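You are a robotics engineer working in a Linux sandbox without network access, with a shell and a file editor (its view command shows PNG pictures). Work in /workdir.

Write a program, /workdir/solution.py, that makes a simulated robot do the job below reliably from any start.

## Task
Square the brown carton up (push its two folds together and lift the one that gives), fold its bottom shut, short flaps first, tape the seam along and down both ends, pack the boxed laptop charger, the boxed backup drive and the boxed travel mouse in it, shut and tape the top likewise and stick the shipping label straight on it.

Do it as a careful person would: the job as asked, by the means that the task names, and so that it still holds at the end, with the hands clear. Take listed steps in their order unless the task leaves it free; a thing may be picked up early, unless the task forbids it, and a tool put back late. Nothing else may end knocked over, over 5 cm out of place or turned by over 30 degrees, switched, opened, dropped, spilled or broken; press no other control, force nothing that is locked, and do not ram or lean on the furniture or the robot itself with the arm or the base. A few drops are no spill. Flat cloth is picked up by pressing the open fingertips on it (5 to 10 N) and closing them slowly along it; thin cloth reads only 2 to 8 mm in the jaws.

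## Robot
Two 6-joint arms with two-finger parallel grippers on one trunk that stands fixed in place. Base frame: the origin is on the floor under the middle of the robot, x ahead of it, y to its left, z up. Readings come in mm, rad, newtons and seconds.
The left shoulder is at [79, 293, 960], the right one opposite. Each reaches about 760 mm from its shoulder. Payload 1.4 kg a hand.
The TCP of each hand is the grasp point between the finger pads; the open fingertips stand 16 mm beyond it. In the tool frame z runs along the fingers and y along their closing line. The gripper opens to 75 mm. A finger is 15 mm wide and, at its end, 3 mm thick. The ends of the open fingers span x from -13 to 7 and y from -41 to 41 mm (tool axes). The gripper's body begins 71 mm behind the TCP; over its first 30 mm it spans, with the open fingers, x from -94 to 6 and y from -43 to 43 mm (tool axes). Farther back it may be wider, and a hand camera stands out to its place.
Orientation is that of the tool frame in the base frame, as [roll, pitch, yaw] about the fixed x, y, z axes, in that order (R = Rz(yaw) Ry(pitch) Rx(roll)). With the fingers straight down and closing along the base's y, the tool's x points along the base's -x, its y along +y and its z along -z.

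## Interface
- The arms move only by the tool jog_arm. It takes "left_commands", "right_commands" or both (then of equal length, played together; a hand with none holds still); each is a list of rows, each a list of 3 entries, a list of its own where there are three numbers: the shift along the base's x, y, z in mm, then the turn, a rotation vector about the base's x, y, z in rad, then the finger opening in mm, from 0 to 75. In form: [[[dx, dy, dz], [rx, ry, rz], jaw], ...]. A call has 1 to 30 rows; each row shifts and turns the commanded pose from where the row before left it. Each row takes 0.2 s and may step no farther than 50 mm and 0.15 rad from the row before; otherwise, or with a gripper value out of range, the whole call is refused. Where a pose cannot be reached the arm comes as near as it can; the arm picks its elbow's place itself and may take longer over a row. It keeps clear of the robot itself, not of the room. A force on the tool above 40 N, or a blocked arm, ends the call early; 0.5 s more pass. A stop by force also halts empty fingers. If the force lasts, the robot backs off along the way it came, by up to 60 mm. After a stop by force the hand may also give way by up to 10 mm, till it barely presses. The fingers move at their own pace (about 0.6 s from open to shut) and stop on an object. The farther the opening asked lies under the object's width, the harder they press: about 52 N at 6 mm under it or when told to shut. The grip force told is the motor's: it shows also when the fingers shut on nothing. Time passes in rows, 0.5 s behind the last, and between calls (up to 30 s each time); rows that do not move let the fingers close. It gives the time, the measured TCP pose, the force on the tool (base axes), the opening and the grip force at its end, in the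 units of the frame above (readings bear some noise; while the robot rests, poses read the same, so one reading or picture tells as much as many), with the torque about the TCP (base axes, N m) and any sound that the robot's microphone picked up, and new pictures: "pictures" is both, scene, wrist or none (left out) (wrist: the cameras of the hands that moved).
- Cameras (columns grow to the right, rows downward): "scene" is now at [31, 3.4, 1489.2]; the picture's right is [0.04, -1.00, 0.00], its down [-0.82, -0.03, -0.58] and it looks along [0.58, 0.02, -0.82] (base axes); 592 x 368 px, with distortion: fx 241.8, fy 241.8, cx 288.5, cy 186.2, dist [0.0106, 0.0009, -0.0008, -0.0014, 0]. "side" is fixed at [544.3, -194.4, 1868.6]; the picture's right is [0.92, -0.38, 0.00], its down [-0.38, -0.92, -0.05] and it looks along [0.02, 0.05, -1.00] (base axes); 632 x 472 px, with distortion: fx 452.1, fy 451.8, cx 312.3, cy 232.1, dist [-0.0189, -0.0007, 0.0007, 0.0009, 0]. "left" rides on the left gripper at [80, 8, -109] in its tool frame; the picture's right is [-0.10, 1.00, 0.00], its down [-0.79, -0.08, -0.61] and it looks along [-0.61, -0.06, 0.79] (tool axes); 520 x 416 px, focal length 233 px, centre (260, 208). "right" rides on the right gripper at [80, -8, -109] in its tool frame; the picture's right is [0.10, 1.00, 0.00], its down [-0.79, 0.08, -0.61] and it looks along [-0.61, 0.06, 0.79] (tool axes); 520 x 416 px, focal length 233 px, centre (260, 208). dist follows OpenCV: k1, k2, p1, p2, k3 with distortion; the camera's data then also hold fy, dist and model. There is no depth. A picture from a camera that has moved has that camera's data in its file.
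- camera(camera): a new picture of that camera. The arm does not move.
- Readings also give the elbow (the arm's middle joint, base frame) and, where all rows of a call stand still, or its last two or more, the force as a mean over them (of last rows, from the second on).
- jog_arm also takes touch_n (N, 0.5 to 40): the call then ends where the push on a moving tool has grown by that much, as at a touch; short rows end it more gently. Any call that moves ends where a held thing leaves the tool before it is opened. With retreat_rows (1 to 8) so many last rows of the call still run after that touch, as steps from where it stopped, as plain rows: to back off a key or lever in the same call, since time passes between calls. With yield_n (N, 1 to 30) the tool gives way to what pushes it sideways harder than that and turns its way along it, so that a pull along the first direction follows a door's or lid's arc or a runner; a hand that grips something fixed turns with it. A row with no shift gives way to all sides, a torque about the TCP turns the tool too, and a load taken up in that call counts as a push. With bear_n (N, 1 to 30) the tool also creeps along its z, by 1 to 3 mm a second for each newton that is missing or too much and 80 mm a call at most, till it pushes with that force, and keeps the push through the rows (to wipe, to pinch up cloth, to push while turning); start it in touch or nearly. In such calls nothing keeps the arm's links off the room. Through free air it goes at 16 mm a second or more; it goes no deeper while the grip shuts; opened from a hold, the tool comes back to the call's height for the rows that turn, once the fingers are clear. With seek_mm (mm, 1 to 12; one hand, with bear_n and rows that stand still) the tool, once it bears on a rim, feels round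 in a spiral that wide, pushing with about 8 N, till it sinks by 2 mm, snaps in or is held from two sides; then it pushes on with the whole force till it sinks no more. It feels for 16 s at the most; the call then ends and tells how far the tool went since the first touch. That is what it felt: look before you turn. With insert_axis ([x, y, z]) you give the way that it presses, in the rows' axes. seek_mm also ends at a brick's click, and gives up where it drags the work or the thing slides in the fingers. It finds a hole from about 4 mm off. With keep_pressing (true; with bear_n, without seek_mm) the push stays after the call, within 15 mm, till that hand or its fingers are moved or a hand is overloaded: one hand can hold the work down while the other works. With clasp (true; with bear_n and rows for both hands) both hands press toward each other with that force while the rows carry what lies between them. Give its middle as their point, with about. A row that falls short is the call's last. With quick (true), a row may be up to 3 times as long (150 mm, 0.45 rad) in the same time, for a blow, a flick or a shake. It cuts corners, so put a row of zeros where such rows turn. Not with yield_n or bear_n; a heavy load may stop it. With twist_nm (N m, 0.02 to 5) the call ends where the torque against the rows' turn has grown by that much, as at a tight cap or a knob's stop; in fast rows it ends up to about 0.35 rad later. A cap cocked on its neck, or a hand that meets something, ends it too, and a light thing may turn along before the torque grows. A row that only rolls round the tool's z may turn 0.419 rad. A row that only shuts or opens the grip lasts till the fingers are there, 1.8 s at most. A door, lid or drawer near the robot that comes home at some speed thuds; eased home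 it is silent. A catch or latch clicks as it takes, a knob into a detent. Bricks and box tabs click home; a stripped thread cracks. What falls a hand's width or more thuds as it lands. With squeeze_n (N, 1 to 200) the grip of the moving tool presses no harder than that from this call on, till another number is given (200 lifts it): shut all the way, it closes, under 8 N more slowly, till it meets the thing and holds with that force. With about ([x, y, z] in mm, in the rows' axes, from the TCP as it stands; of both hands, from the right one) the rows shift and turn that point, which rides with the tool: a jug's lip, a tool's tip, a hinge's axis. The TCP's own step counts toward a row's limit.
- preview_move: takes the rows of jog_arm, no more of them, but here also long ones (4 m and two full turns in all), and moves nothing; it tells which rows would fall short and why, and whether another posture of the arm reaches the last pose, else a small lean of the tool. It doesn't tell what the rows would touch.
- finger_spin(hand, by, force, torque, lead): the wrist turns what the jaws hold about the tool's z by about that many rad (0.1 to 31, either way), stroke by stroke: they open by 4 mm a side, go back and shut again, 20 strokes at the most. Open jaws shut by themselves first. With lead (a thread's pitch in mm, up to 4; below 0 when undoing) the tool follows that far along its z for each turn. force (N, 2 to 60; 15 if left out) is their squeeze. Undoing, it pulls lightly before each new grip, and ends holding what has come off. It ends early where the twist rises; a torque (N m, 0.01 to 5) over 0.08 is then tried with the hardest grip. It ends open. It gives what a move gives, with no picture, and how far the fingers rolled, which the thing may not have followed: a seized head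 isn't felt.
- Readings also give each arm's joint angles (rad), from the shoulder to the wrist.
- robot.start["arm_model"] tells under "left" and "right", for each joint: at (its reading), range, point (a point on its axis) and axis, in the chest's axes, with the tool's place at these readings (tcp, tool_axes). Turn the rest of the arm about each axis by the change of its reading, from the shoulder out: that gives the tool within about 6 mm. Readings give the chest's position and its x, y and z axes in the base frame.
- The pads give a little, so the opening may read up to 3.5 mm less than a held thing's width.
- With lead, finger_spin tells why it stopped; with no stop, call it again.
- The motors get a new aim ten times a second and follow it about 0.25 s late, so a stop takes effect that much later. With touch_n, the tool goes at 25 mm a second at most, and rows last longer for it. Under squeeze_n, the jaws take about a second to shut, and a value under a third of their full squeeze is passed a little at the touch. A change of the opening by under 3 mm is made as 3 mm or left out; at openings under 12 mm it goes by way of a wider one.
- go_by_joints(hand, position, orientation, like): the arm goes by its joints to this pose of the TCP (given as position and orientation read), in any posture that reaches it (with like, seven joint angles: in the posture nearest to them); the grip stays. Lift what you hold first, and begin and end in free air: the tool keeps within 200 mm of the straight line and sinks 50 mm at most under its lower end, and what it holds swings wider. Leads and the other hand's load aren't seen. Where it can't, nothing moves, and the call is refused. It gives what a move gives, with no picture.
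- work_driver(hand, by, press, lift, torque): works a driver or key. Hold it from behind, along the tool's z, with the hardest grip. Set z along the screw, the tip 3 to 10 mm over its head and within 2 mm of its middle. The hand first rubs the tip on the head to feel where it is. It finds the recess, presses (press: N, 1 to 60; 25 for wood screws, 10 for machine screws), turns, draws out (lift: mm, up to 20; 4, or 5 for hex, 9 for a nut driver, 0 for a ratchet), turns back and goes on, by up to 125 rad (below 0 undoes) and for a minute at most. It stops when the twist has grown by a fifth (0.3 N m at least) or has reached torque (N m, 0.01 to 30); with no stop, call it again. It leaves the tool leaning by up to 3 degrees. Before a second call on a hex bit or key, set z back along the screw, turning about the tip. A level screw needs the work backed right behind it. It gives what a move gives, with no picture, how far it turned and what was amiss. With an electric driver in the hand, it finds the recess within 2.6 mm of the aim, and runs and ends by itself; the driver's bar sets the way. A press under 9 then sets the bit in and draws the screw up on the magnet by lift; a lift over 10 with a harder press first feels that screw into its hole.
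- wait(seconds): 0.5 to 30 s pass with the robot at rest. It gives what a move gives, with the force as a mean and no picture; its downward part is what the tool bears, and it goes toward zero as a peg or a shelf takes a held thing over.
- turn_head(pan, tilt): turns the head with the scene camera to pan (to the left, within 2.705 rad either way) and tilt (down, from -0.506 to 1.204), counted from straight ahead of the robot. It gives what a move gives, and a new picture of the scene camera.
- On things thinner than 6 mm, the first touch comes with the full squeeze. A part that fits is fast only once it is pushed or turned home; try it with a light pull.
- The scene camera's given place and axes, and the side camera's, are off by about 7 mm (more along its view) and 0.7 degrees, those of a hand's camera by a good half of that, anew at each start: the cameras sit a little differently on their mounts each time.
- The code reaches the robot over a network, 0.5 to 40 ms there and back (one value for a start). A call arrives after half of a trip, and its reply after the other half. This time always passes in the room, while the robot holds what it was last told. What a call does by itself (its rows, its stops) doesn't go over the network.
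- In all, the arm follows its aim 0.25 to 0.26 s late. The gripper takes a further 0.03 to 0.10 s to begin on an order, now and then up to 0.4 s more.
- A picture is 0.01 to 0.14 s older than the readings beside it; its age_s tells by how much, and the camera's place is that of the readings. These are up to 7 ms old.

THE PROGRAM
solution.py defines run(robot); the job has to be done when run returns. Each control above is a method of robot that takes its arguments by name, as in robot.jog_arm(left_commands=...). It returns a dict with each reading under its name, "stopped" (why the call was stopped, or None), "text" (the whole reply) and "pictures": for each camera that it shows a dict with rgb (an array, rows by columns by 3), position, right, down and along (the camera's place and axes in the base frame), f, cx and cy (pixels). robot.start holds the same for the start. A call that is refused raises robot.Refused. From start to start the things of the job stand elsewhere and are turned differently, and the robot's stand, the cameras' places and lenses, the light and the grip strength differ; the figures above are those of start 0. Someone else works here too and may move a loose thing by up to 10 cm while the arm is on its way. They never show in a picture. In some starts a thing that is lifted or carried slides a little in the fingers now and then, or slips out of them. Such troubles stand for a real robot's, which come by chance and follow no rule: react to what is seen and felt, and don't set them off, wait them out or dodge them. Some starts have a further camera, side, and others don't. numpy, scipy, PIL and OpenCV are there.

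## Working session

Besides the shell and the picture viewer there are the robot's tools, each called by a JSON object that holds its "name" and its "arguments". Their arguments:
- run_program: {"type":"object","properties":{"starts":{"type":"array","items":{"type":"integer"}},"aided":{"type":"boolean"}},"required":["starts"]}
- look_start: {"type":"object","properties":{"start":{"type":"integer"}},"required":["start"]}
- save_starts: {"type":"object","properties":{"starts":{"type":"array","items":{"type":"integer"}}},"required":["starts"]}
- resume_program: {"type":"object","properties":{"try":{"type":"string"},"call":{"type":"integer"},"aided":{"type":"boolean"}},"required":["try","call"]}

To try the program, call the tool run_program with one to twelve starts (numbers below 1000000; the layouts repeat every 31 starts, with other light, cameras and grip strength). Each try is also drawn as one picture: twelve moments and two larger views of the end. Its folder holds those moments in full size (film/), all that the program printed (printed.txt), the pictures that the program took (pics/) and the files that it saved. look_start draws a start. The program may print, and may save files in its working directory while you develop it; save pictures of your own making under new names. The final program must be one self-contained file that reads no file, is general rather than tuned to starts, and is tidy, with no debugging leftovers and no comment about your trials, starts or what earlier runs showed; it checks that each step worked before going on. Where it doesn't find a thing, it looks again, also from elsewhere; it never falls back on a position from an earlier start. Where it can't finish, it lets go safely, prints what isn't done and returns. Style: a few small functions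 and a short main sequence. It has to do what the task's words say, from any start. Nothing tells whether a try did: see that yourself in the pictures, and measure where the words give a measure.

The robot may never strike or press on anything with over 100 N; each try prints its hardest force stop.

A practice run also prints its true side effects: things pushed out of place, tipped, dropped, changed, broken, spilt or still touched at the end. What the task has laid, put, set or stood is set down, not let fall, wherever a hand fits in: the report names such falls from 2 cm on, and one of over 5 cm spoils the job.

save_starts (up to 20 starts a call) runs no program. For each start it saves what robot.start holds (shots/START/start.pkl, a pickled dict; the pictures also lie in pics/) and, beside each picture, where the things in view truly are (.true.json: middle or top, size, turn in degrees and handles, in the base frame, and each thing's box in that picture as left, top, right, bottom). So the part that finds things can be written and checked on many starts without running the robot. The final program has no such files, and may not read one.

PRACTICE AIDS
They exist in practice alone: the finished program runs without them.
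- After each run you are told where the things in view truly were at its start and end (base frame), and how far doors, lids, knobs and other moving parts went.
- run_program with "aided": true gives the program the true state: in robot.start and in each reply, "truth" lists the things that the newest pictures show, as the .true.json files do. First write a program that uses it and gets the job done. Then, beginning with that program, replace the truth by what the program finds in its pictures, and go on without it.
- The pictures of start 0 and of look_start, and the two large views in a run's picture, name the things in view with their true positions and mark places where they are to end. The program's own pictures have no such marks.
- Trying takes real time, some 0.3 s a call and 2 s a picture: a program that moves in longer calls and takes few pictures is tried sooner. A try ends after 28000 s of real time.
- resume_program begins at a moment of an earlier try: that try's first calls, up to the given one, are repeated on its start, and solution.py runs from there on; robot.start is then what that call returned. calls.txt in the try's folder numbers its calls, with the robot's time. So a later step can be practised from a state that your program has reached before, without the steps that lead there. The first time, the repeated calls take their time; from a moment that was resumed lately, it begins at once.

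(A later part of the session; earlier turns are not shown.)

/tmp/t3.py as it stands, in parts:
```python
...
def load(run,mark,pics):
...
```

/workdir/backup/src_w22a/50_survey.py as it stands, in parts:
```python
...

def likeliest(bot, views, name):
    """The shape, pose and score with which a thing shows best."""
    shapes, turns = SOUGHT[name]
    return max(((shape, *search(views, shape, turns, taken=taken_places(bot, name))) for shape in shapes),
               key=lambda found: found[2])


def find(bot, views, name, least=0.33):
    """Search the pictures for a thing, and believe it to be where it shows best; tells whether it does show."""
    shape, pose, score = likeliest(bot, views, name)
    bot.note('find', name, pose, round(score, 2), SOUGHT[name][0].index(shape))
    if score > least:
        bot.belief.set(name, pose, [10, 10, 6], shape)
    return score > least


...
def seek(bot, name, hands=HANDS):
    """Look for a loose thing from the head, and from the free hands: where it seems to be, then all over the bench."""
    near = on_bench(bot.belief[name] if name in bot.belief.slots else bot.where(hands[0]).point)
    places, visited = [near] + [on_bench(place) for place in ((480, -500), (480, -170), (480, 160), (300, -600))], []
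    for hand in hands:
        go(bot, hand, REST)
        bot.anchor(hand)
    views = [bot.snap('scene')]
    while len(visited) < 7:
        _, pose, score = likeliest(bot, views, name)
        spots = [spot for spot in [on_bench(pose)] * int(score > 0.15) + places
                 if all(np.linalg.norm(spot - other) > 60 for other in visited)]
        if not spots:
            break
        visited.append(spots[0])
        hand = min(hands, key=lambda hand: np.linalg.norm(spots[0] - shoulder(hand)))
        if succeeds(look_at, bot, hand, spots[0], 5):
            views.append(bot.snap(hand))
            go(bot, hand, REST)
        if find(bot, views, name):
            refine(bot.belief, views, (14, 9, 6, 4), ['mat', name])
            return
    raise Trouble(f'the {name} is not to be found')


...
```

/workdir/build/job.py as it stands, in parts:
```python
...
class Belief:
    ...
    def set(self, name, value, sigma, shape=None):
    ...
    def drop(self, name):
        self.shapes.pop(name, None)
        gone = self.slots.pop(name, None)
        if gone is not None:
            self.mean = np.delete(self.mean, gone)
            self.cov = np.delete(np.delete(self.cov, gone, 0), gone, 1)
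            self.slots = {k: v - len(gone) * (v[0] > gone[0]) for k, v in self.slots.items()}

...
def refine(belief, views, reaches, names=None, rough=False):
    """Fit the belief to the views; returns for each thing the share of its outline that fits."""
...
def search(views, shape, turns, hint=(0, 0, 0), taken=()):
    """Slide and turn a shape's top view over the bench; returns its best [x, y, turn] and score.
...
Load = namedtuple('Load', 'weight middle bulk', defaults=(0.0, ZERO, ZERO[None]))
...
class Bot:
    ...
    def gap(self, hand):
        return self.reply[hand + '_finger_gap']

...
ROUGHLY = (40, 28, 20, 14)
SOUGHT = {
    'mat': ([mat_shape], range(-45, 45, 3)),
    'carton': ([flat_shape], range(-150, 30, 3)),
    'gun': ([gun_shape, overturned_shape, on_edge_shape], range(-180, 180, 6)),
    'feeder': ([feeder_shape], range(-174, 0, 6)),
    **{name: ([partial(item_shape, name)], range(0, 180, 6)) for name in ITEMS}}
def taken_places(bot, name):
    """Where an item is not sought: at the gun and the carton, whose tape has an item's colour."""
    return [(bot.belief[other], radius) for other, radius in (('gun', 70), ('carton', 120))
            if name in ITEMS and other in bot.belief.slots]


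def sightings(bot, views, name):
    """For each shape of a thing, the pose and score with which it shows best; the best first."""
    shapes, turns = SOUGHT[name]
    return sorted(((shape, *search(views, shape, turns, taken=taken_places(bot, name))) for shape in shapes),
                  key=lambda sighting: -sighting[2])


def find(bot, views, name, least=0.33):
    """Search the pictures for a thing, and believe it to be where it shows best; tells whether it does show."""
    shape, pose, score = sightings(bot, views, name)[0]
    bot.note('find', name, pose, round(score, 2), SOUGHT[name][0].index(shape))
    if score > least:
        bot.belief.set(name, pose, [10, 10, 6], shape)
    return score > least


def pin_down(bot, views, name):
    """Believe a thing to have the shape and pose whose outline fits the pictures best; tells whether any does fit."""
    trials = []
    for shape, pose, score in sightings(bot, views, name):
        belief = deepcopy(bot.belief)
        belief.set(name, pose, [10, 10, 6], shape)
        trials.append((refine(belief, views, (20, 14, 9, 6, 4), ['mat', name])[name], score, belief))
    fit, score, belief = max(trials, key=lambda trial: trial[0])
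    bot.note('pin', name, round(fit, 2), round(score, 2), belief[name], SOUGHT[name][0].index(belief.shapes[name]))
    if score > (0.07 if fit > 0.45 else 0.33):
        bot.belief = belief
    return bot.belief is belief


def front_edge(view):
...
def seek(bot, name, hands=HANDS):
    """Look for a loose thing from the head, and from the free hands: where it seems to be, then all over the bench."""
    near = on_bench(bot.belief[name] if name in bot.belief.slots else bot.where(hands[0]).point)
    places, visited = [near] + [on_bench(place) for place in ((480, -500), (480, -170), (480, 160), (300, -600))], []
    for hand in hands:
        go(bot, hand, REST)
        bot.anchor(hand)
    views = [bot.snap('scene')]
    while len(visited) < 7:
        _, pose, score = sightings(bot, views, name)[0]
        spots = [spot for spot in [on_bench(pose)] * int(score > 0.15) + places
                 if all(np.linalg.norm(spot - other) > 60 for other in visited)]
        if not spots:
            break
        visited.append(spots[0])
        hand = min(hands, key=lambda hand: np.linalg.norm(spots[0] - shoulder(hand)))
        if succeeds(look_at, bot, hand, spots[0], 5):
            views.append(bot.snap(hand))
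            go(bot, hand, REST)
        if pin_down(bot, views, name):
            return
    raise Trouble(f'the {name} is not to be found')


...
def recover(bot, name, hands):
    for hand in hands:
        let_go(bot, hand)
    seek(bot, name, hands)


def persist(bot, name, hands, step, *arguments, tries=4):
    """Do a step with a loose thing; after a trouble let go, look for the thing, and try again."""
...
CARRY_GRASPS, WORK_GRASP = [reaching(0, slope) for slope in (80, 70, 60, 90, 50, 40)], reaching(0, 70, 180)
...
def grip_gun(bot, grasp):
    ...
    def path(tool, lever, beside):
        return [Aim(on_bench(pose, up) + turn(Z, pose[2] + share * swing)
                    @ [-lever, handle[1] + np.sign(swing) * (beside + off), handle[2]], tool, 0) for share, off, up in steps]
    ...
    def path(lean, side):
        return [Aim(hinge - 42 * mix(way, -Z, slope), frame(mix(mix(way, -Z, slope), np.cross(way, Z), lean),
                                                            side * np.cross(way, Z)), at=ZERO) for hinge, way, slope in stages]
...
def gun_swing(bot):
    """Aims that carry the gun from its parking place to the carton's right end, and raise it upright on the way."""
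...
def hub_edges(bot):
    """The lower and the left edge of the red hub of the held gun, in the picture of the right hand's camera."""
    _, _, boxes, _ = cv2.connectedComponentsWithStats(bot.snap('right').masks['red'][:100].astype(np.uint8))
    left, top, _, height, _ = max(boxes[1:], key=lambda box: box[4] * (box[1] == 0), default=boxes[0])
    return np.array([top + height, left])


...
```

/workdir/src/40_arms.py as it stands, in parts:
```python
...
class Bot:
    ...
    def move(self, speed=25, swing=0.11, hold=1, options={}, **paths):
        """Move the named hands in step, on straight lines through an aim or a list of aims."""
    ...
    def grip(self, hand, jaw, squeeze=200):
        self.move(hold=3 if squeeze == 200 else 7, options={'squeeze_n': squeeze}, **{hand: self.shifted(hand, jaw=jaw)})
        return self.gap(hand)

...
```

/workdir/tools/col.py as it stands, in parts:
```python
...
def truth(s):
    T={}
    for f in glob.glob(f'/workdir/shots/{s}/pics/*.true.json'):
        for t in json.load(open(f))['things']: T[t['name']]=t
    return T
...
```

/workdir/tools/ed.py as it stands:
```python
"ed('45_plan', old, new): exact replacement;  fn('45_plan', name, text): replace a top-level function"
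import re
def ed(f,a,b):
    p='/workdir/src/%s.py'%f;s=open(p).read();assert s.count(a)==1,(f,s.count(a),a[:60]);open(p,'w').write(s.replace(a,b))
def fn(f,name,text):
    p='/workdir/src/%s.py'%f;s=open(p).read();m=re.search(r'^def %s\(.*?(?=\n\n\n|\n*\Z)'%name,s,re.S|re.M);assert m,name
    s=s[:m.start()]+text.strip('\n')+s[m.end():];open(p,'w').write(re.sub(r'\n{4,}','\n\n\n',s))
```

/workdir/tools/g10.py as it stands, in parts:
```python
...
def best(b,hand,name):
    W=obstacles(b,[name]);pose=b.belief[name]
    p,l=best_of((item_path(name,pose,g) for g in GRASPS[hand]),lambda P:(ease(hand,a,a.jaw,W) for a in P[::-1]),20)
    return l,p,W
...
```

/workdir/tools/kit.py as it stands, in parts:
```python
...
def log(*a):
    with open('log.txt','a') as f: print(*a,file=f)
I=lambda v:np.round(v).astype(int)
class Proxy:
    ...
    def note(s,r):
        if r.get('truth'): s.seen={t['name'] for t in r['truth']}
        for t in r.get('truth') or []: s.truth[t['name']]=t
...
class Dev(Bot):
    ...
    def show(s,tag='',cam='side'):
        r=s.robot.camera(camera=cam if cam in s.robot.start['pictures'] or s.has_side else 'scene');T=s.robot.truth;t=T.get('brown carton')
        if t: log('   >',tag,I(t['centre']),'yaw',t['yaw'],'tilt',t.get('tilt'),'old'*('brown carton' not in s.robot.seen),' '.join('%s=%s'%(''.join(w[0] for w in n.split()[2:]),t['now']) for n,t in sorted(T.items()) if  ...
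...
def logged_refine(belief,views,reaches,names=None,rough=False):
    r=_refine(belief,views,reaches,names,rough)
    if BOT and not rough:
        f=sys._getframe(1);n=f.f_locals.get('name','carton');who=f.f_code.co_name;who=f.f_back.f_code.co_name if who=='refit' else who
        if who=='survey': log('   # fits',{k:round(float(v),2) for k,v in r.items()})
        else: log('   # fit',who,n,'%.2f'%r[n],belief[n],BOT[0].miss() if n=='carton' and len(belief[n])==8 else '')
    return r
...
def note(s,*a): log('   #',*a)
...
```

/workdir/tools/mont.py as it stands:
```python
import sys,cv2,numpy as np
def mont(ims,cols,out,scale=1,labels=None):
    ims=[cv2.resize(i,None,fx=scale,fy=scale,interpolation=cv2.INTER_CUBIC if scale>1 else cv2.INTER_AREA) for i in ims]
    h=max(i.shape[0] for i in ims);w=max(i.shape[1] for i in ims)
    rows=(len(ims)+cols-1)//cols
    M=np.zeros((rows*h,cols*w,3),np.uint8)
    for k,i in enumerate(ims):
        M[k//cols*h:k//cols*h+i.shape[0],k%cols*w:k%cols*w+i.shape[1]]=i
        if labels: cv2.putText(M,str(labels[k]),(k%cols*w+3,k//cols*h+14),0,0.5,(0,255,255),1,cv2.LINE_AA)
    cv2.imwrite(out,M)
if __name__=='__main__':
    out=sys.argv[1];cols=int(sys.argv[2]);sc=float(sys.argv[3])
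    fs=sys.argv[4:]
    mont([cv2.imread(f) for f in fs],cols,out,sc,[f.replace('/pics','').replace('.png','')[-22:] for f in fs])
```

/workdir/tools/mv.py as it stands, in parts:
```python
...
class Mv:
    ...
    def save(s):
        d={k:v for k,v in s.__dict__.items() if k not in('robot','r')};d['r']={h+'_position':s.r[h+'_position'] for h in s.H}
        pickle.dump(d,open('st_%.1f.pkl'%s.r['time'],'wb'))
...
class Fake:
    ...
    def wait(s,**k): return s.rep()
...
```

```bash
cd /workdir; tail -32 runs/150_start63/log.txt | cut -c1-200; P=$(ls runs/150_start63/pics/*.png | sort -V | tail -6); python3 tools/mont.py /tmp/o.png 3 1 $P
```

```text
   # fit pin_down gun 0.29 [ 582.3 -472.8   54.5] 
   # fit pin_down gun 0.08 [ 703.1 -378.2   33.9] 
   # fit pin_down gun 0.10 [ 581.  -484.    77.6] 
   # pin gun 0.29 0.28 [ 582.3 -472.8   54.5] 0
   # ease right 25 (0, 55, 0)
go:948 714 r [ 339 -503  961] e [ 0 -5  2] [-1  0 -1] F [0 1 0] g75 
go:948 720 r [ 439 -299 1334] e [ 0  1 -4] [0 1 0] F [0 0 0] g75 
   # fit pin_down gun 0.28 [ 582.3 -472.3   54.6] 
   # fit pin_down gun 0.07 [ 708.4 -379.7   30.5] 
   # fit pin_down gun 0.15 [ 582.8 -470.6   74.6] 
   # pin gun 0.28 0.29 [ 582.3 -472.3   54.6] 0
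   # ease right 25 (42, 55, 0)
go:948 726 r [ 379 -267  961] e [ 4 -2  3] [ 0 -1 -1] F [0 0 1] g75 
go:948 730 r [ 438 -298 1332] e [-1  2 -5] [0 1 0] F [-1  0 -1] g75 
   # fit pin_down gun 0.27 [ 582.4 -471.6   54.8] 
   # fit pin_down gun 0.07 [ 709.6 -382.2   31.8] 
   # fit pin_down gun 0.15 [ 582.9 -470.6   74.6] 
   # pin gun 0.27 0.29 [ 582.4 -471.6   54.8] 0
   # ease right -22 (43, 35, 0)
   # fit pin_down gun 0.27 [ 582.4 -471.6   54.8] 
   # fit pin_down gun 0.06 [ 710.  -382.7   31.8] 
   # fit pin_down gun 0.15 [ 582.9 -470.6   74.6] 
   # pin gun 0.27 0.29 [ 582.4 -471.6   54.8] 0
   # ease right 25 (-26, 55, 0)
go:948 743 r [ 172 -540  959] e [-2 -3  0] [-1  0  0] F [ 0 -2  2] g75 
go:948 750 r [ 440 -300 1335] e [ 0  0 -3] [-1  1  0] F [-1 -1 -1] g75 
   # fit pin_down gun 0.27 [ 582.3 -471.    55. ] 
   # fit pin_down gun 0.07 [ 714.8 -385.8   29.8] 
   # fit pin_down gun 0.16 [ 582.9 -470.5   74.7] 
   # pin gun 0.27 0.28 [ 582.3 -471.    55. ] 0
FAILED Trouble('the gun is not to be found') [('recover', 1170), ('seek', 1094)]
   >  [ 399 -225  861] yaw -48.0 tilt 90  bbf=86.0 fbf=85.9 lbf=89.4 lw=89.6 rbf=89.4 
```

View /tmp/o.png

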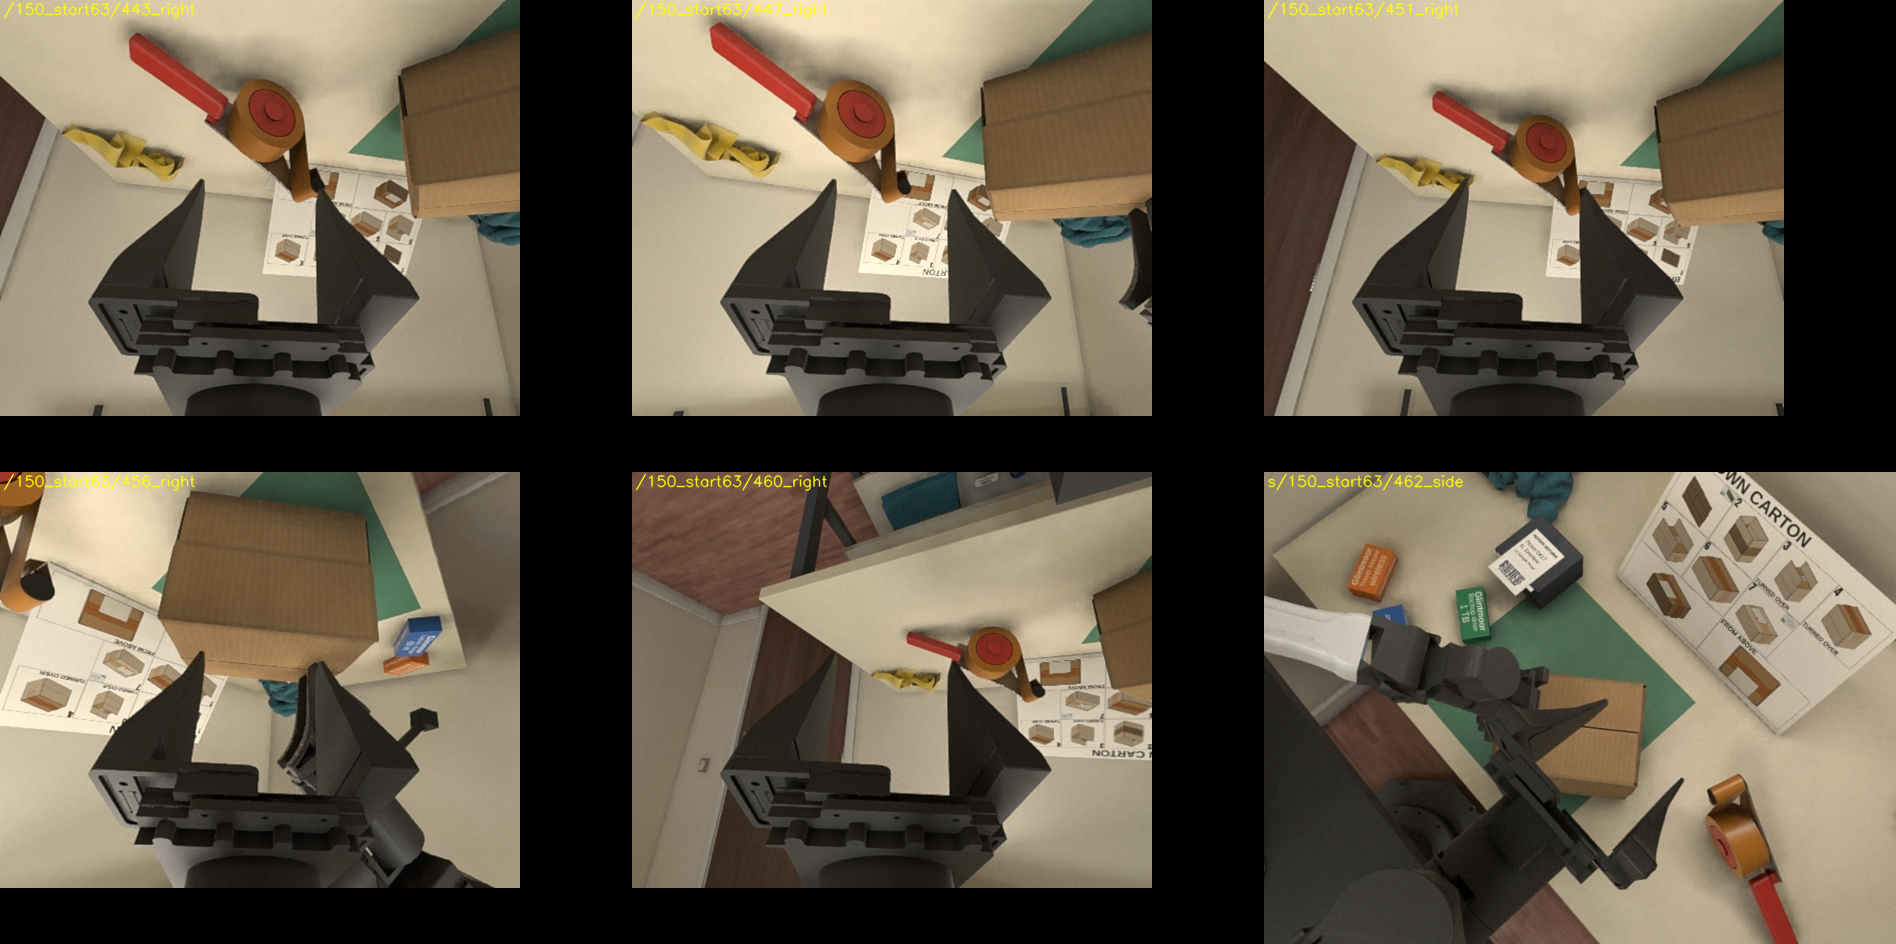

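```bash
cd /workdir && grep -E "DROP|HUB|LOST|RETRY|TROUBLE|# pin|heard" runs/150_start63/log.txt | cut -c1-200; P=$(ls runs/150_start63/pics/*side.png | sort -V); python3 - <<'EOF'
from PIL import Image
import numpy as np
ims=[Image.open('/workdir/runs/150_start63/pics/%s.png'%p).convert('RGB') for p in ('447_right','460_right','462_side')]
c=[ims[0].crop((60,0,380,240)),ims[1].crop((240,100,480,280)),ims[2].crop((340,253,632,472))]
Image.fromarray(np.hstack([np.array(x.resize((640,480),Image.BICUBIC)) for x in c])).save('/tmp/o.png')
EOF
cat runs/150_start63/pics/462_side.json | head -c 600
```

```text
  TROUBLE stopped in row 7 (right hand): the held thing left the tool; the commanded pose is now the measured  [] [array([ 396, -657,  828])]
LOST stopped in row 7 (right hand): the held thing left the tool; the commanded pose is now the measured one
DROP 4 [ 398 -631  769] 36.0 0
   # pin gun 0.72 0.58 [ 430.7 -603.    36.5] 0
HUB [ 59 141] [-2  5]
DROP 6 [ 498 -478  886] 86.0 90
   # pin gun 0.68 0.29 [ 485.9 -434.1   46.7] 2
   # pin gun 0.78 0.57 [ 579.4 -531.6   25. ] 0
HUB [ 65 140] [ 1 -1]
DROP 8 [ 553 -407  887] 109.0 90
   # pin gun 0.32 0.28 [ 579.9 -481.3   53.9] 0
   # pin gun 0.29 0.28 [ 582.3 -472.8   54.5] 0
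   # pin gun 0.28 0.29 [ 582.3 -472.3   54.6] 0
   # pin gun 0.27 0.29 [ 582.4 -471.6   54.8] 0
   # pin gun 0.27 0.29 [ 582.4 -471.6   54.8] 0
   # pin gun 0.27 0.28 [ 582.3 -471.    55. ] 0
{"position": [328.6, -331.2, 1753.3], "right": [0.7467, -0.6651, 0.0], "down": [-0.6396, -0.718, -0.2745], "along": [0.1826, 0.205, -0.9616], "f": 588.3, "cx": 312.3, "cy": 232.1, "fy": 587.9, "dist": [-0.0189, -0.0007, 0.0007, 0.0009, 0], "model": "radial", "age_s": 0.091}
```

View /tmp/o.png

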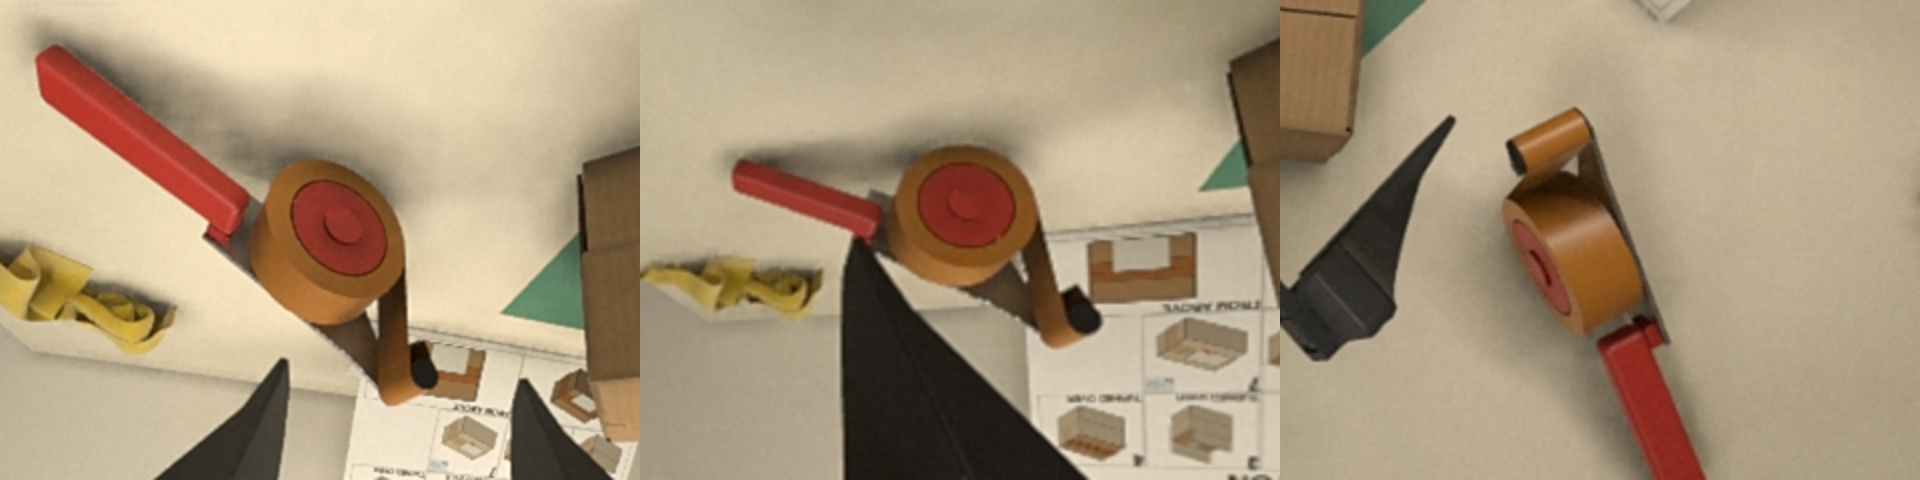

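```bash
cd /workdir && ls runs/150_start63/pics | grep png | sort -V | tr '\n' ' '; cat > /tmp/t5.py <<'EOF'
import sys; sys.path.insert(0,'/tmp')
from t3 import *
def last(run,n=3):
    P=sorted((p[:-4] for p in os.listdir('/workdir/runs/%s/pics'%run) if p.endswith('png') and 'side' not in p),key=lambda p:int(p.split('_')[0]))
    k=max(i for i,p in enumerate(P[:-1]) if 'scene' in p and 'right' in P[i+1]);return P[k:k+n]
for run,mk,pics in (('150_start63','148_start63',0),('149_start55',0,0),('149_start67',0,0),('148_start55',0,0),('148_start64',0,0),('148_start62',0,0),('137_start52','136_start52',['877_scene','880_right','884_right'])):
    pics=pics or last(run);B0,views=load(run,mk or run,pics);B0.drop('gun');views=views[:2]
    if run[:3]=='150': B0.drop('carton')
    S=[search(views,sh,range(-180,180,6)) for sh in SOUGHT['gun'][0]];print(run,[(I(p).tolist(),round(float(s),2)) for p,s in S])
    p=max(S,key=lambda x:x[1])[0];o=[];t=time.time()
    for sh in SOUGHT['gun'][0]:
        B=deepcopy(B0);B.set('gun',p,[15,15,12],sh)
        refine(B,views,ROUGHLY,['gun'],rough=True)
        f=refine(B,views,(14,9,6,4),['mat','gun'])['gun'];o.append((I(B['gun']).tolist(),round(float(f),2)))
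    print('    ',o,'%.1fs'%(time.time()-t))
EOF
python3 /tmp/t5.py
```

```text
350_scene.png 351_right.png 356_right.png 358_side.png 364_scene.png 367_right.png 371_scene.png 372_right.png 377_right.png 381_right.png 384_side.png 390_scene.png 393_right.png 400_scene.png 403_right.png 407_scene.png 408_right.png 421_scene.png 422_right.png 427_right.png 431_right.png 434_side.png 440_scene.png 443_right.png 447_right.png 451_right.png 456_right.png 460_right.png 462_side.png 150_start63 [([550, -470, 66], 0.28), ([565, -515, 78], 0.17), ([685, -375, 36], 0.21)]
     [([577, -484, 54], 0.32), ([580, -481, 75], 0.16), ([555, -470, 75], 0.68)] 0.3s
149_start55 [([455, -695, 108], 0.13), ([460, -700, 126], 0.25), ([460, -685, 114], 0.1)]
     [([457, -703, 110], 0.34), ([454, -696, 128], 0.5), ([458, -709, 121], 0.14)] 0.4s
149_start67 [([460, -660, 90], 0.21), ([475, -675, 108], 0.18), ([460, -655, 102], 0.13)]
     [([477, -661, 80], 0.21), ([483, -646, 102], 0.13), ([455, -649, 102], 0.67)] 0.4s
148_start55 [([515, -595, 102], 0.19), ([550, -615, 114], 0.18), ([530, -595, 108], 0.11)]
     [([546, -585, 87], 0.16), ([547, -579, 110], 0.12), ([518, -588, 110], 0.66)] 0.4s
148_start64 [([760, -495, 138], 0.31), ([775, -370, 108], 0.18), ([715, -480, 156], 0.21)]
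     [([761, -503, 147], 0.74), ([760, -503, 165], 0.32), ([729, -479, 156], 0.23)] 0.4s
148_start62 [([680, -550, 96], 0.48), ([695, -555, 114], 0.28), ([660, -555, 114], 0.19)]
     [([679, -552, 99], 0.83), ([677, -550, 120], 0.37), ([651, -548, 121], 0.46)] 0.4s
137_start52 [([460, -560, 78], 0.08), ([455, -555, 102], 0.45), ([460, -555, 84], 0.09)]
     [([461, -561, 79], 0.37), ([461, -558, 101], 0.64), ([438, -539, 99], 0.14)] 0.4s
```

```bash
cd /workdir && python3 - <<'EOF'
import sys; sys.path.insert(0,'tools')
from ed import *
fn('50_survey','sightings','''def likeliest(bot, views, name):
    """The shape, pose and score with which a thing shows best."""
    shapes, turns = SOUGHT[name]
    return max(((shape, *search(views, shape, turns, taken=taken_places(bot, name))) for shape in shapes),
               key=lambda found: found[2])
''')
ed('50_survey','shape, pose, score = sightings(bot, views, name)[0]','shape, pose, score = likeliest(bot, views, name)')
ed('50_survey','_, pose, score = sightings(bot, views, name)[0]','_, pose, score = likeliest(bot, views, name)')
fn('50_survey','pin_down','''def pin_down(bot, views, name):
    """Believe a thing to have the shape and pose whose outline fits the pictures best; tells whether any does fit."""
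    (_, pose, score), trials = likeliest(bot, views, name), []
    for shape in SOUGHT[name][0]:
        belief = deepcopy(bot.belief)
        belief.set(name, pose, [15, 15, 12], shape)
        refine(belief, views, ROUGHLY, [name], rough=True)
        trials.append((refine(belief, views, (14, 9, 6, 4), ['mat', name])[name], belief))
    fit, belief = max(trials, key=lambda trial: trial[0])
    bot.note('pin', name, round(fit, 2), round(score, 2), belief[name], SOUGHT[name][0].index(belief.shapes[name]))
    if score > (0.1 if fit > 0.45 else 0.33):
        bot.belief = belief
    return bot.belief is belief
''')
ed('50_survey',"[gun_shape, overturned_shape, on_edge_shape]","[gun_shape, overturned_shape, on_edge_shape]")
EOF
sed -i "s/if who=='survey': log/if who=='pin_down': pass\n        elif who=='survey': log/" tools/kit.py
tools/sol <<'EOF'
for k in (10,4,5,8,3,10,7,6,9,2):
    try:
        persist(b,'gun',['right'],park_gun)
        grip_gun(b,WORK_GRASP);h=hub_edges(b);way=gun_swing(b)
        b.move(right=way[:k+1]);log('HUB',h,hub_edges(b)-h)
        b.grip('right',26 if b.robot.calls%2 else 60);b.loads['right']=Load();b.robot.wait(seconds=1.5)
    except Trouble as e: log('LOST',e)
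    b.show();t=b.robot.truth['red tape gun'];log('DROP',k,b.gap('right'),I(t['centre']),t['yaw'],t.get('tilt'))
    recover(b,'gun',['right'])
persist(b,'gun',['right'],park_gun)
EOF
```

```text
(no output)
```

{"name": "resume_program", "arguments": {"try": "148_start63", "call": 302, "aided": true}}

```text
start 63: the program ran to its end; ended at 1114 s after 348 calls; force stops 0; side effects: carton back bottom is still touched; carton front bottom is still touched; picture: runs/151_start63/film.png
truly, at the start (base frame, mm): brown carton middle [450.0, -115.0, 742.0], turned -90.0 degrees; boxed laptop charger middle [350.0, 186.0, 757.0], turned 62.0 degrees; brown carton inside top [410.0, -115.0, 818.0], turned -90.0 degrees; boxed backup drive middle [489.0, 132.0, 752.0], turned -122.0 degrees; boxed travel mouse middle [402.0, 323.0, 758.0], turned 32.0 degrees; shipping label middle [614.0, 120.0, 815.0], turned -90.0 degrees; brown carton left bottom flap middle [370.0, -85.0, 748.0], turned to 0.0 degrees (shut 90.0, open 0.0); brown carton front bottom flap middle [366.0, -115.0, 742.0], turned to 0.0 degrees (shut 90.0, open 0.0); brown carton back bottom flap middle [366.0, -265.0, 751.0], turned to 0.0 degrees (shut 90.0, open 0.0); brown carton left wall middle [450.0, -85.0, 748.0], turned to 2.0 degrees (shut 90.0, open 0.0); brown carton back wall middle [450.0, -265.0, 751.0], turned to 178.0 degrees (shut 90.0, open 0.0); brown carton left top flap middle [530.0, -85.0, 748.0], turned to 0.0 degrees (shut 90.0, open 0.0); label feeder middle [640.0, 120.0, 777.0], turned -90.0 degrees; brown carton front top flap middle [534.0, -115.0, 742.0], turned to 0.0 degrees (shut 90.0, open 0.0); brown carton back top flap middle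 [534.0, -265.0, 751.0], turned to 0.0 degrees (shut 90.0, open 0.0)
truly, at the end (base frame, mm): brown carton middle [400.0, -225.0, 861.0], turned -48.0 degrees; boxed laptop charger middle [350.0, 186.0, 757.0], turned 62.0 degrees; brown carton inside top [457.0, -174.0, 901.0], turned -48.0 degrees; boxed backup drive middle [489.0, 132.0, 752.0], turned -122.0 degrees; boxed travel mouse middle [402.0, 323.0, 758.0], turned 32.0 degrees; shipping label middle [614.0, 120.0, 815.0], turned -90.0 degrees; brown carton left bottom flap middle [411.0, -122.0, 903.0], turned to 90.0 degrees (shut 90.0, open 0.0); brown carton left wall middle [386.0, -94.0, 861.0], turned to 89.9 degrees (shut 90.0, open 0.0); brown carton front bottom flap middle [428.0, -199.0, 907.0], turned to 90.3 degrees (shut 90.0, open 0.0); brown carton back bottom flap middle [486.0, -148.0, 907.0], turned to 90.3 degrees (shut 90.0, open 0.0); brown carton back wall middle [515.0, -122.0, 861.0], turned to 90.1 degrees (shut 90.0, open 0.0); brown carton right bottom flap middle [503.0, -225.0, 903.0], turned to 90.0 degrees (shut 90.0, open 0.0); brown carton left top flap middle [386.0, -94.0, 782.0], turned to 0.2 degrees (shut 90.0, open 0.0); brown carton front top flap middle [400.0, -225.0, 778.0], turned to 0.5 degrees (shut 90.0, open 0.0); brown carton right wall middle [528.0, -253.0, 861.0], turned to 89.9 degrees (shut 90.0, open 0.0); label feeder middle [640.0, 120.0, 777.0], turned -90.0 degrees
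truly, parts that move: brown carton left bottom flap turns from 90 (shut) to 0 (open) degrees: 0 at the start, 0 to 90 on the way, 90 at the end; brown carton front bottom flap turns from 90 (shut) to 0 (open) degrees: 0 at the start, 0 to 90.3 on the way, 90.3 at the end; brown carton back bottom flap turns from 90 (shut) to 0 (open) degrees: 0 at the start, 0 to 90.3 on the way, 90.3 at the end; brown carton left wall turns from 90 (shut) to 0 (open) degrees: 2 at the start, 2 to 89.9 on the way, 89.9 at the end; brown carton back wall turns from 90 (shut) to 0 (open) degrees: 178 at the start, 90.1 to 178 on the way, 90.1 at the end; brown carton left top flap turns from 90 (shut) to 0 (open) degrees: 0 at the start, 0 to 0.2 on the way, 0.2 at the end; brown carton front top flap turns from 90 (shut) to 0 (open) degrees: 0 at the start, 0 to 0.8 on the way, 0.5 at the end; brown carton back top flap turns from 90 (shut) to 0 (open) degrees: 0 at the start, 0 to 0 on the way, 0 at the end
```

```bash
cd /workdir; grep -E "DROP|HUB|LOST|RETRY|TROUBLE|# pin|FAILED" runs/151_start63/log.txt | cut -c1-160
```

```text
HUB [ 56 142] [1 0]
DROP 10 26.2 [ 586 -320  887] 130.0 90
   # pin gun 0.64 0.15 [ 732.5 -452.4  126.3] 2
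   # RETRY gun the right hand finds no room
   # pin gun 0.64 0.15 [ 732.4 -451.9  126.3] 2
   # RETRY gun the right hand finds no room
   # pin gun 0.66 0.15 [ 733.  -452.1  126.4] 2
   # RETRY gun the right hand finds no room
   # pin gun 0.65 0.14 [ 734.  -452.7  126.5] 2
LOST the right hand finds no room
DROP 4 74.9 [ 745 -480  789] 126.0 90
   # pin gun 0.67 0.14 [ 734.4 -452.8  126.4] 2
   # RETRY gun the right hand finds no room
   # pin gun 0.67 0.15 [ 735.4 -453.1  126.6] 2
   # RETRY gun the right hand finds no room
   # pin gun 0.67 0.14 [ 735.5 -453.   126.6] 2
   # RETRY gun the right hand finds no room
   # pin gun 0.68 0.15 [ 736.1 -453.1  126.6] 2
LOST the right hand finds no room
DROP 5 74.9 [ 745 -480  789] 126.0 90
   # pin gun 0.66 0.15 [ 736.5 -453.1  126.5] 2
   # RETRY gun the right hand finds no room
   # pin gun 0.68 0.14 [ 737.7 -453.5  126.4] 2
   # RETRY gun the right hand finds no room
   # pin gun 0.67 0.15 [ 738.2 -453.8  126.5] 2
   # RETRY gun the right hand finds no room
   # pin gun 0.61 0.13 [ 738.6 -453.5  126.5] 2
LOST the right hand finds no room
DROP 8 74.9 [ 745 -480  789] 126.0 90
   # pin gun 0.64 0.14 [ 739.4 -454.1  126.4] 2
   # RETRY gun the right hand finds no room
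   # pin gun 0.67 0.14 [ 740.  -454.2  126.6] 2
   # RETRY gun the right hand finds no room
   # pin gun 0.62 0.14 [ 740.7 -454.5  126.5] 2
   # RETRY gun the right hand finds no room
   # pin gun 0.65 0.14 [ 741.3 -454.6  126.5] 2
LOST the right hand finds no room
DROP 3 74.9 [ 745 -480  789] 126.0 90
   # pin gun 0.65 0.14 [ 741.8 -454.4  126.6] 2
   # RETRY gun the right hand finds no room
   # pin gun 0.66 0.15 [ 742.3 -454.6  126.5] 2
   # RETRY gun the right hand finds no room
   # pin gun 0.64 0.15 [ 742.8 -454.7  126.6] 2
   # RETRY gun the right hand finds no room
   # pin gun 0.66 0.15 [ 743.2 -454.8  126.5] 2
LOST the right hand finds no room
DROP 10 74.9 [ 745 -480  789] 126.0 90
   # pin gun 0.64 0.14 [ 744.  -454.8  126.6] 2
   # RETRY gun the right hand finds no room
   # pin gun 0.66 0.15 [ 744.2 -455.3  126.6] 2
   # RETRY gun the right hand finds no room
   # pin gun 0.6 0.16 [ 745.2 -455.9  126.3] 2
   # RETRY gun the right hand finds no room
   # pin gun 0.64 0.16 [ 745.7 -456.3  126.3] 2
LOST the right hand finds no room
DROP 7 74.9 [ 745 -480  789] 126.0 90
   # pin gun 0.62 0.16 [ 745.6 -456.4  126.4] 2
   # RETRY gun the right hand finds no room
   # pin gun 0.61 0.16 [ 746.1 -456.7  126.4] 2
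   # RETRY gun the right hand finds no room
   # pin gun 0.63 0.16 [ 746.3 -456.8  126.4] 2
   # RETRY gun the right hand finds no room
   # pin gun 0.62 0.16 [ 747.  -457.1  126.4] 2
LOST the right hand finds no room
DROP 6 74.9 [ 745 -480  789] 126.0 90
   # pin gun 0.63 0.16 [ 746.7 -457.3  126.3] 2
   # RETRY gun the right hand finds no room
   # pin gun 0.61 0.15 [ 747.7 -457.7  126.3] 2
   # RETRY gun the right hand finds no room
   # pin gun 0.62 0.15 [ 747.8 -458.   126.2] 2
   # RETRY gun the right hand finds no room
   # pin gun 0.65 0.16 [ 748.  -458.   126.3] 2
LOST the right hand finds no room
DROP 9 74.9 [ 745 -480  789] 126.0 90
   # pin gun 0.65 0.15 [ 747.7 -458.1  126.8] 2
   # RETRY gun the right hand finds no room
   # pin gun 0.6 0.16 [ 748.7 -458.5  126.2] 2
   # RETRY gun the right hand finds no room
   # pin gun 0.68 0.15 [ 748.2 -458.7  126.8] 2
   # RETRY gun the right hand finds no room
   # pin gun 0.64 0.14 [ 748.2 -458.8  126.8] 2
LOST the right hand finds no room
DROP 2 74.9 [ 745 -480  789] 126.0 90
   # pin gun 0.59 0.14 [ 749.2 -458.8  126.5] 2
   # RETRY gun the right hand finds no room
   # pin gun 0.59 0.14 [ 749.  -459.1  126.6] 2
   # RETRY gun the right hand finds no room
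   # pin gun 0.58 0.14 [ 749.6 -459.3  126.5] 2
   # RETRY gun the right hand finds no room
   # pin gun 0.59 0.14 [ 749.2 -459.1  126.7] 2
FAILED Trouble('the right hand finds no room') [('persist', 1182), ('park_gun', 1316), ('move_gun', 1302), ('tip_gun', 1266), ('choose', 903)]
```

```bash
cd /workdir && grep -n -A12 "^def straddling\|^def carried\|^def slid_off\|^def withdraw\|^def check_carton\|^def work_place" src/6*.py | cut -d- -f3- | cut -c1-150; sed -n '/^def shut_long_flaps/,$p' src/64_flaps.py
```

```text
src/62_square.py:145:def work_place(bot):
    """Where the carton is folded and taped: well on the bench, and with room for the gun before the leaflet."""
    place = inboard(bot, np.array([462, -170, 132]), 120)
    gun = on_bench(place, 55) - 255 * level(place[2]) + np.outer((-30, 30), level(place[2] + 90))
    while clearance(gun, bot.fixtures) < 8:
        place, gun = place - 5 * bot.edge[0], gun - 5 * bot.edge[0]
    return place


def stand_tube(bot):
    """Stand the squared carton on its top flaps; it sways as it is set down."""
    pose, place = bot.belief['carton'], work_place(bot)
    ahead, sway = placed(pose)[2], -30 * level(place[2])

src/64_flaps.py:42:def carried(aim, start, goal):
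    """An aim that rides with a thing from one pose on the bench to another."""
    spin = turn(Z, goal[2] - start[2])
    return aim._replace(point=on_bench(goal) + spin @ (aim.point - on_bench(start)), tool=spin @ aim.tool)


def believe_near_wall(bot, wall, skew):
    middle = on_bench(wall) + (SHORT + BOARD) / 2 * level(wall[2] - 90 + skew)
    bot.belief.mean[bot.belief.slots['carton'][:4]] = *middle[:2], wall[2], skew


def pinch_flap(bot, hand, flap, angles=(), reach=58, shared=2, others={}):
    """Pinch a long flap at the hand's own end and bear down; gives aims that swing it through some angles.

src/64_flaps.py:79:def slid_off(aim, jaw=None):
    """The fingertips drawn back along the fingers; a hand that lies low raises its wrist meanwhile."""
    fingers = aim.tool[:, 2]
    return Aim(tcp_of(aim) + aim.tool @ TIP - 55 * fingers,
               turn(unit(np.cross(Z, fingers)), 20 * (fingers[2] > -0.4)) @ aim.tool, jaw)


src/64_flaps.py:86:def withdraw(bot, hand, jaw=None):
    """Ease off, open the jaws if told or else lift them, and draw the hand back."""
    lift = (0 if jaw else 15) * Z
    bot.move(8, hold=3 if jaw else 1, **{hand: bot.shifted(hand, lift, force=ZERO, jaw=jaw)})
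    bot.move(15, **{hand: slid_off(bot.shifted(hand, lift))})


def flap_path(bot, hand, flap, angles, ways, tools, jaw=0, others={}, beside=(), rising=0, push=3):
    """Aims that swing a flap through some angles with a fingertip, by the clearest of the tools and ways.

    A way is the reach from the hinge and the place along it, for all angles or for each. With open
    jaws the flap stands between the fingers, and the outer finger pushes it. The last aim also has
    to suit the angles of other flaps, and later aims of the other hand, if these are given. The fingers

src/64_flaps.py:127:def check_carton(bot):
    glance(bot, CAMERAS, 'carton', [7, 7, 3, 2, 5, 5, 3, 3], (26, 18, 12, 7, 4))


def press_flap(bot, hand, flap, angles, *plan, **options):
    """Swing a short flap down, which squares the carton; if the tip is held up on the way, draw back and begin anew."""
    for _ in range(3):
        skew = bot.belief['carton'][3]
        believe_near_wall(bot, wall_pose(bot, NEAR), 0)
        aims = flap_path(bot, hand, flap, angles, *plan, **options)
        believe_near_wall(bot, wall_pose(bot, NEAR), skew)
        aims = approach(bot, hand, NEAR, aims)
        bot.move(10, **{hand: aims[:3]})

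src/64_flaps.py:150:def straddling(closing, slopes, twists=(0,)):
    """Tool frames whose jaws close along a level direction."""
    ahead = np.cross(closing, Z)
    return [frame(fingers, side * np.cross(turn(Z, twist) @ closing, fingers)) for twist in twists for slope in slopes
            for fingers in [turn(Z, twist) @ mix(ahead, -Z, slope)] for side in (1, -1)]


def draw_to(bot, place, aims):
    """Draw the carton to a place by the near flap, which the left hand holds; gives its aims as they are there."""
    wall = [*(on_bench(place) + (SHORT + BOARD) / 2 * level(place[2] + 90))[:2], place[2]]
    aims = [carried(aim, wall_pose(bot, NEAR), wall) for aim in aims]
    bot.move(6, 0.04, left=[bot.shifted('left', force=ZERO), aims[0]._replace(force=ZERO)])
    believe_near_wall(bot, wall, bot.belief['carton'][3])
def shut_long_flaps(bot):
    """Crease each long flap, then press both down; the left hand ends on them."""
    crease_far_flap(bot)
    for _ in range(3):
        crease_near_flap(bot)
        if press_long_flaps(bot):
            return
    raise Trouble('the long flaps do not go down')
```

```bash
cd /workdir && sed -n '/^def press_long_flaps/,/^def shut_long_flaps/p' src/64_flaps.py; sed -n '/^def crease_far_flap/,/^def press_long_flaps/p' src/64_flaps.py
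```

```text
def press_long_flaps(bot):
    """Press both half-folded long flaps down at once, with a fingertip on each; tells whether both bear the hand."""
    angles = (45, 56, 68, 80, 90)

    def path(tool):
        edges = [on_flap(bot, flap, bot.belief['carton'][4 + flap], FLAP, 50, 0) for flap in (NEAR, FAR)]
        aims = [Aim(np.mean(edges, 0) + up * Z, tool, 75) for up in (50, 14, -8)]
        for angle in angles:
            near, far = (on_flap(bot, flap, angle, 55, 50, 2) for flap in (NEAR, FAR))
            aims.append(Aim((near + far) / 2, tool, min(75, np.linalg.norm(near - far)), (45 - angle) / 3.5 * Z))
        return aims
    tools = straddling(level(bot.belief['carton'][2] - 90), (50, 40, 60, 30), (0, 10, 20, -10))
    scenes = [scene_with(bot, {NEAR: angle, FAR: angle}, range(4)) for angle in (40, 40, 40, *angles)]
    hover = choose(bot, 'left', map(path, tools), scenes, enough=12)[0]
    go(bot, 'left', hover)
    check_carton(bot)
    aims = path(hover.tool)
    lead = bot.arrive('left', aims[1])
    bot.move(10, hold=0, left=aims[2]._replace(point=aims[2].point + lead))
    miss = bot.follow('left', aims[3:])
    bot.note('pressed', miss)
    if np.hypot(*miss[:2]) < 12 and -5 < miss[2] < 15:
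        believe_flaps(bot, dict.fromkeys(range(4), 90))
        return True
    bot.note('RETRY press long')
    bot.move(10, left=aims[-2::-1])
    watch_carton(bot, [25, 25, 8, 1, 5, 5, 5, 5])
    return False


def shut_long_flaps(bot):
def crease_far_flap(bot):
    """Fold the far flap over the short ones and draw the carton to its place by it; half folded, it keeps them down.

    While the flap is right in, the carton stands a little farther out, to keep the wrist off the robot's body.
    """
    aims, place = pinch_flap(bot, 'left', FAR, CREASING, shared=5), work_place(bot)
    bot.move(10, left=aims[:3])
    withdraw(bot, 'right')
    go(bot, 'right', REST)
    aims = [carried(aim, bot.belief['carton'], place + out * X) for aim, out in zip(aims[3:], (12, 18, 12, 0))]
    bot.move(6, left=aims[:2])
    set_crease(bot, FAR, aims[1:])
    bot.belief.mean[bot.belief.slots['carton'][:3]] = place
    believe_flaps(bot, {LEFT_END: 85, RIGHT_END: 85})


def crease_near_flap(bot):
    aims = draw_to(bot, work_place(bot), pinch_flap(bot, 'left', NEAR, CREASING))
    bot.move(10, left=aims[:5])
    set_crease(bot, NEAR, aims[4:])


def press_long_flaps(bot):
```

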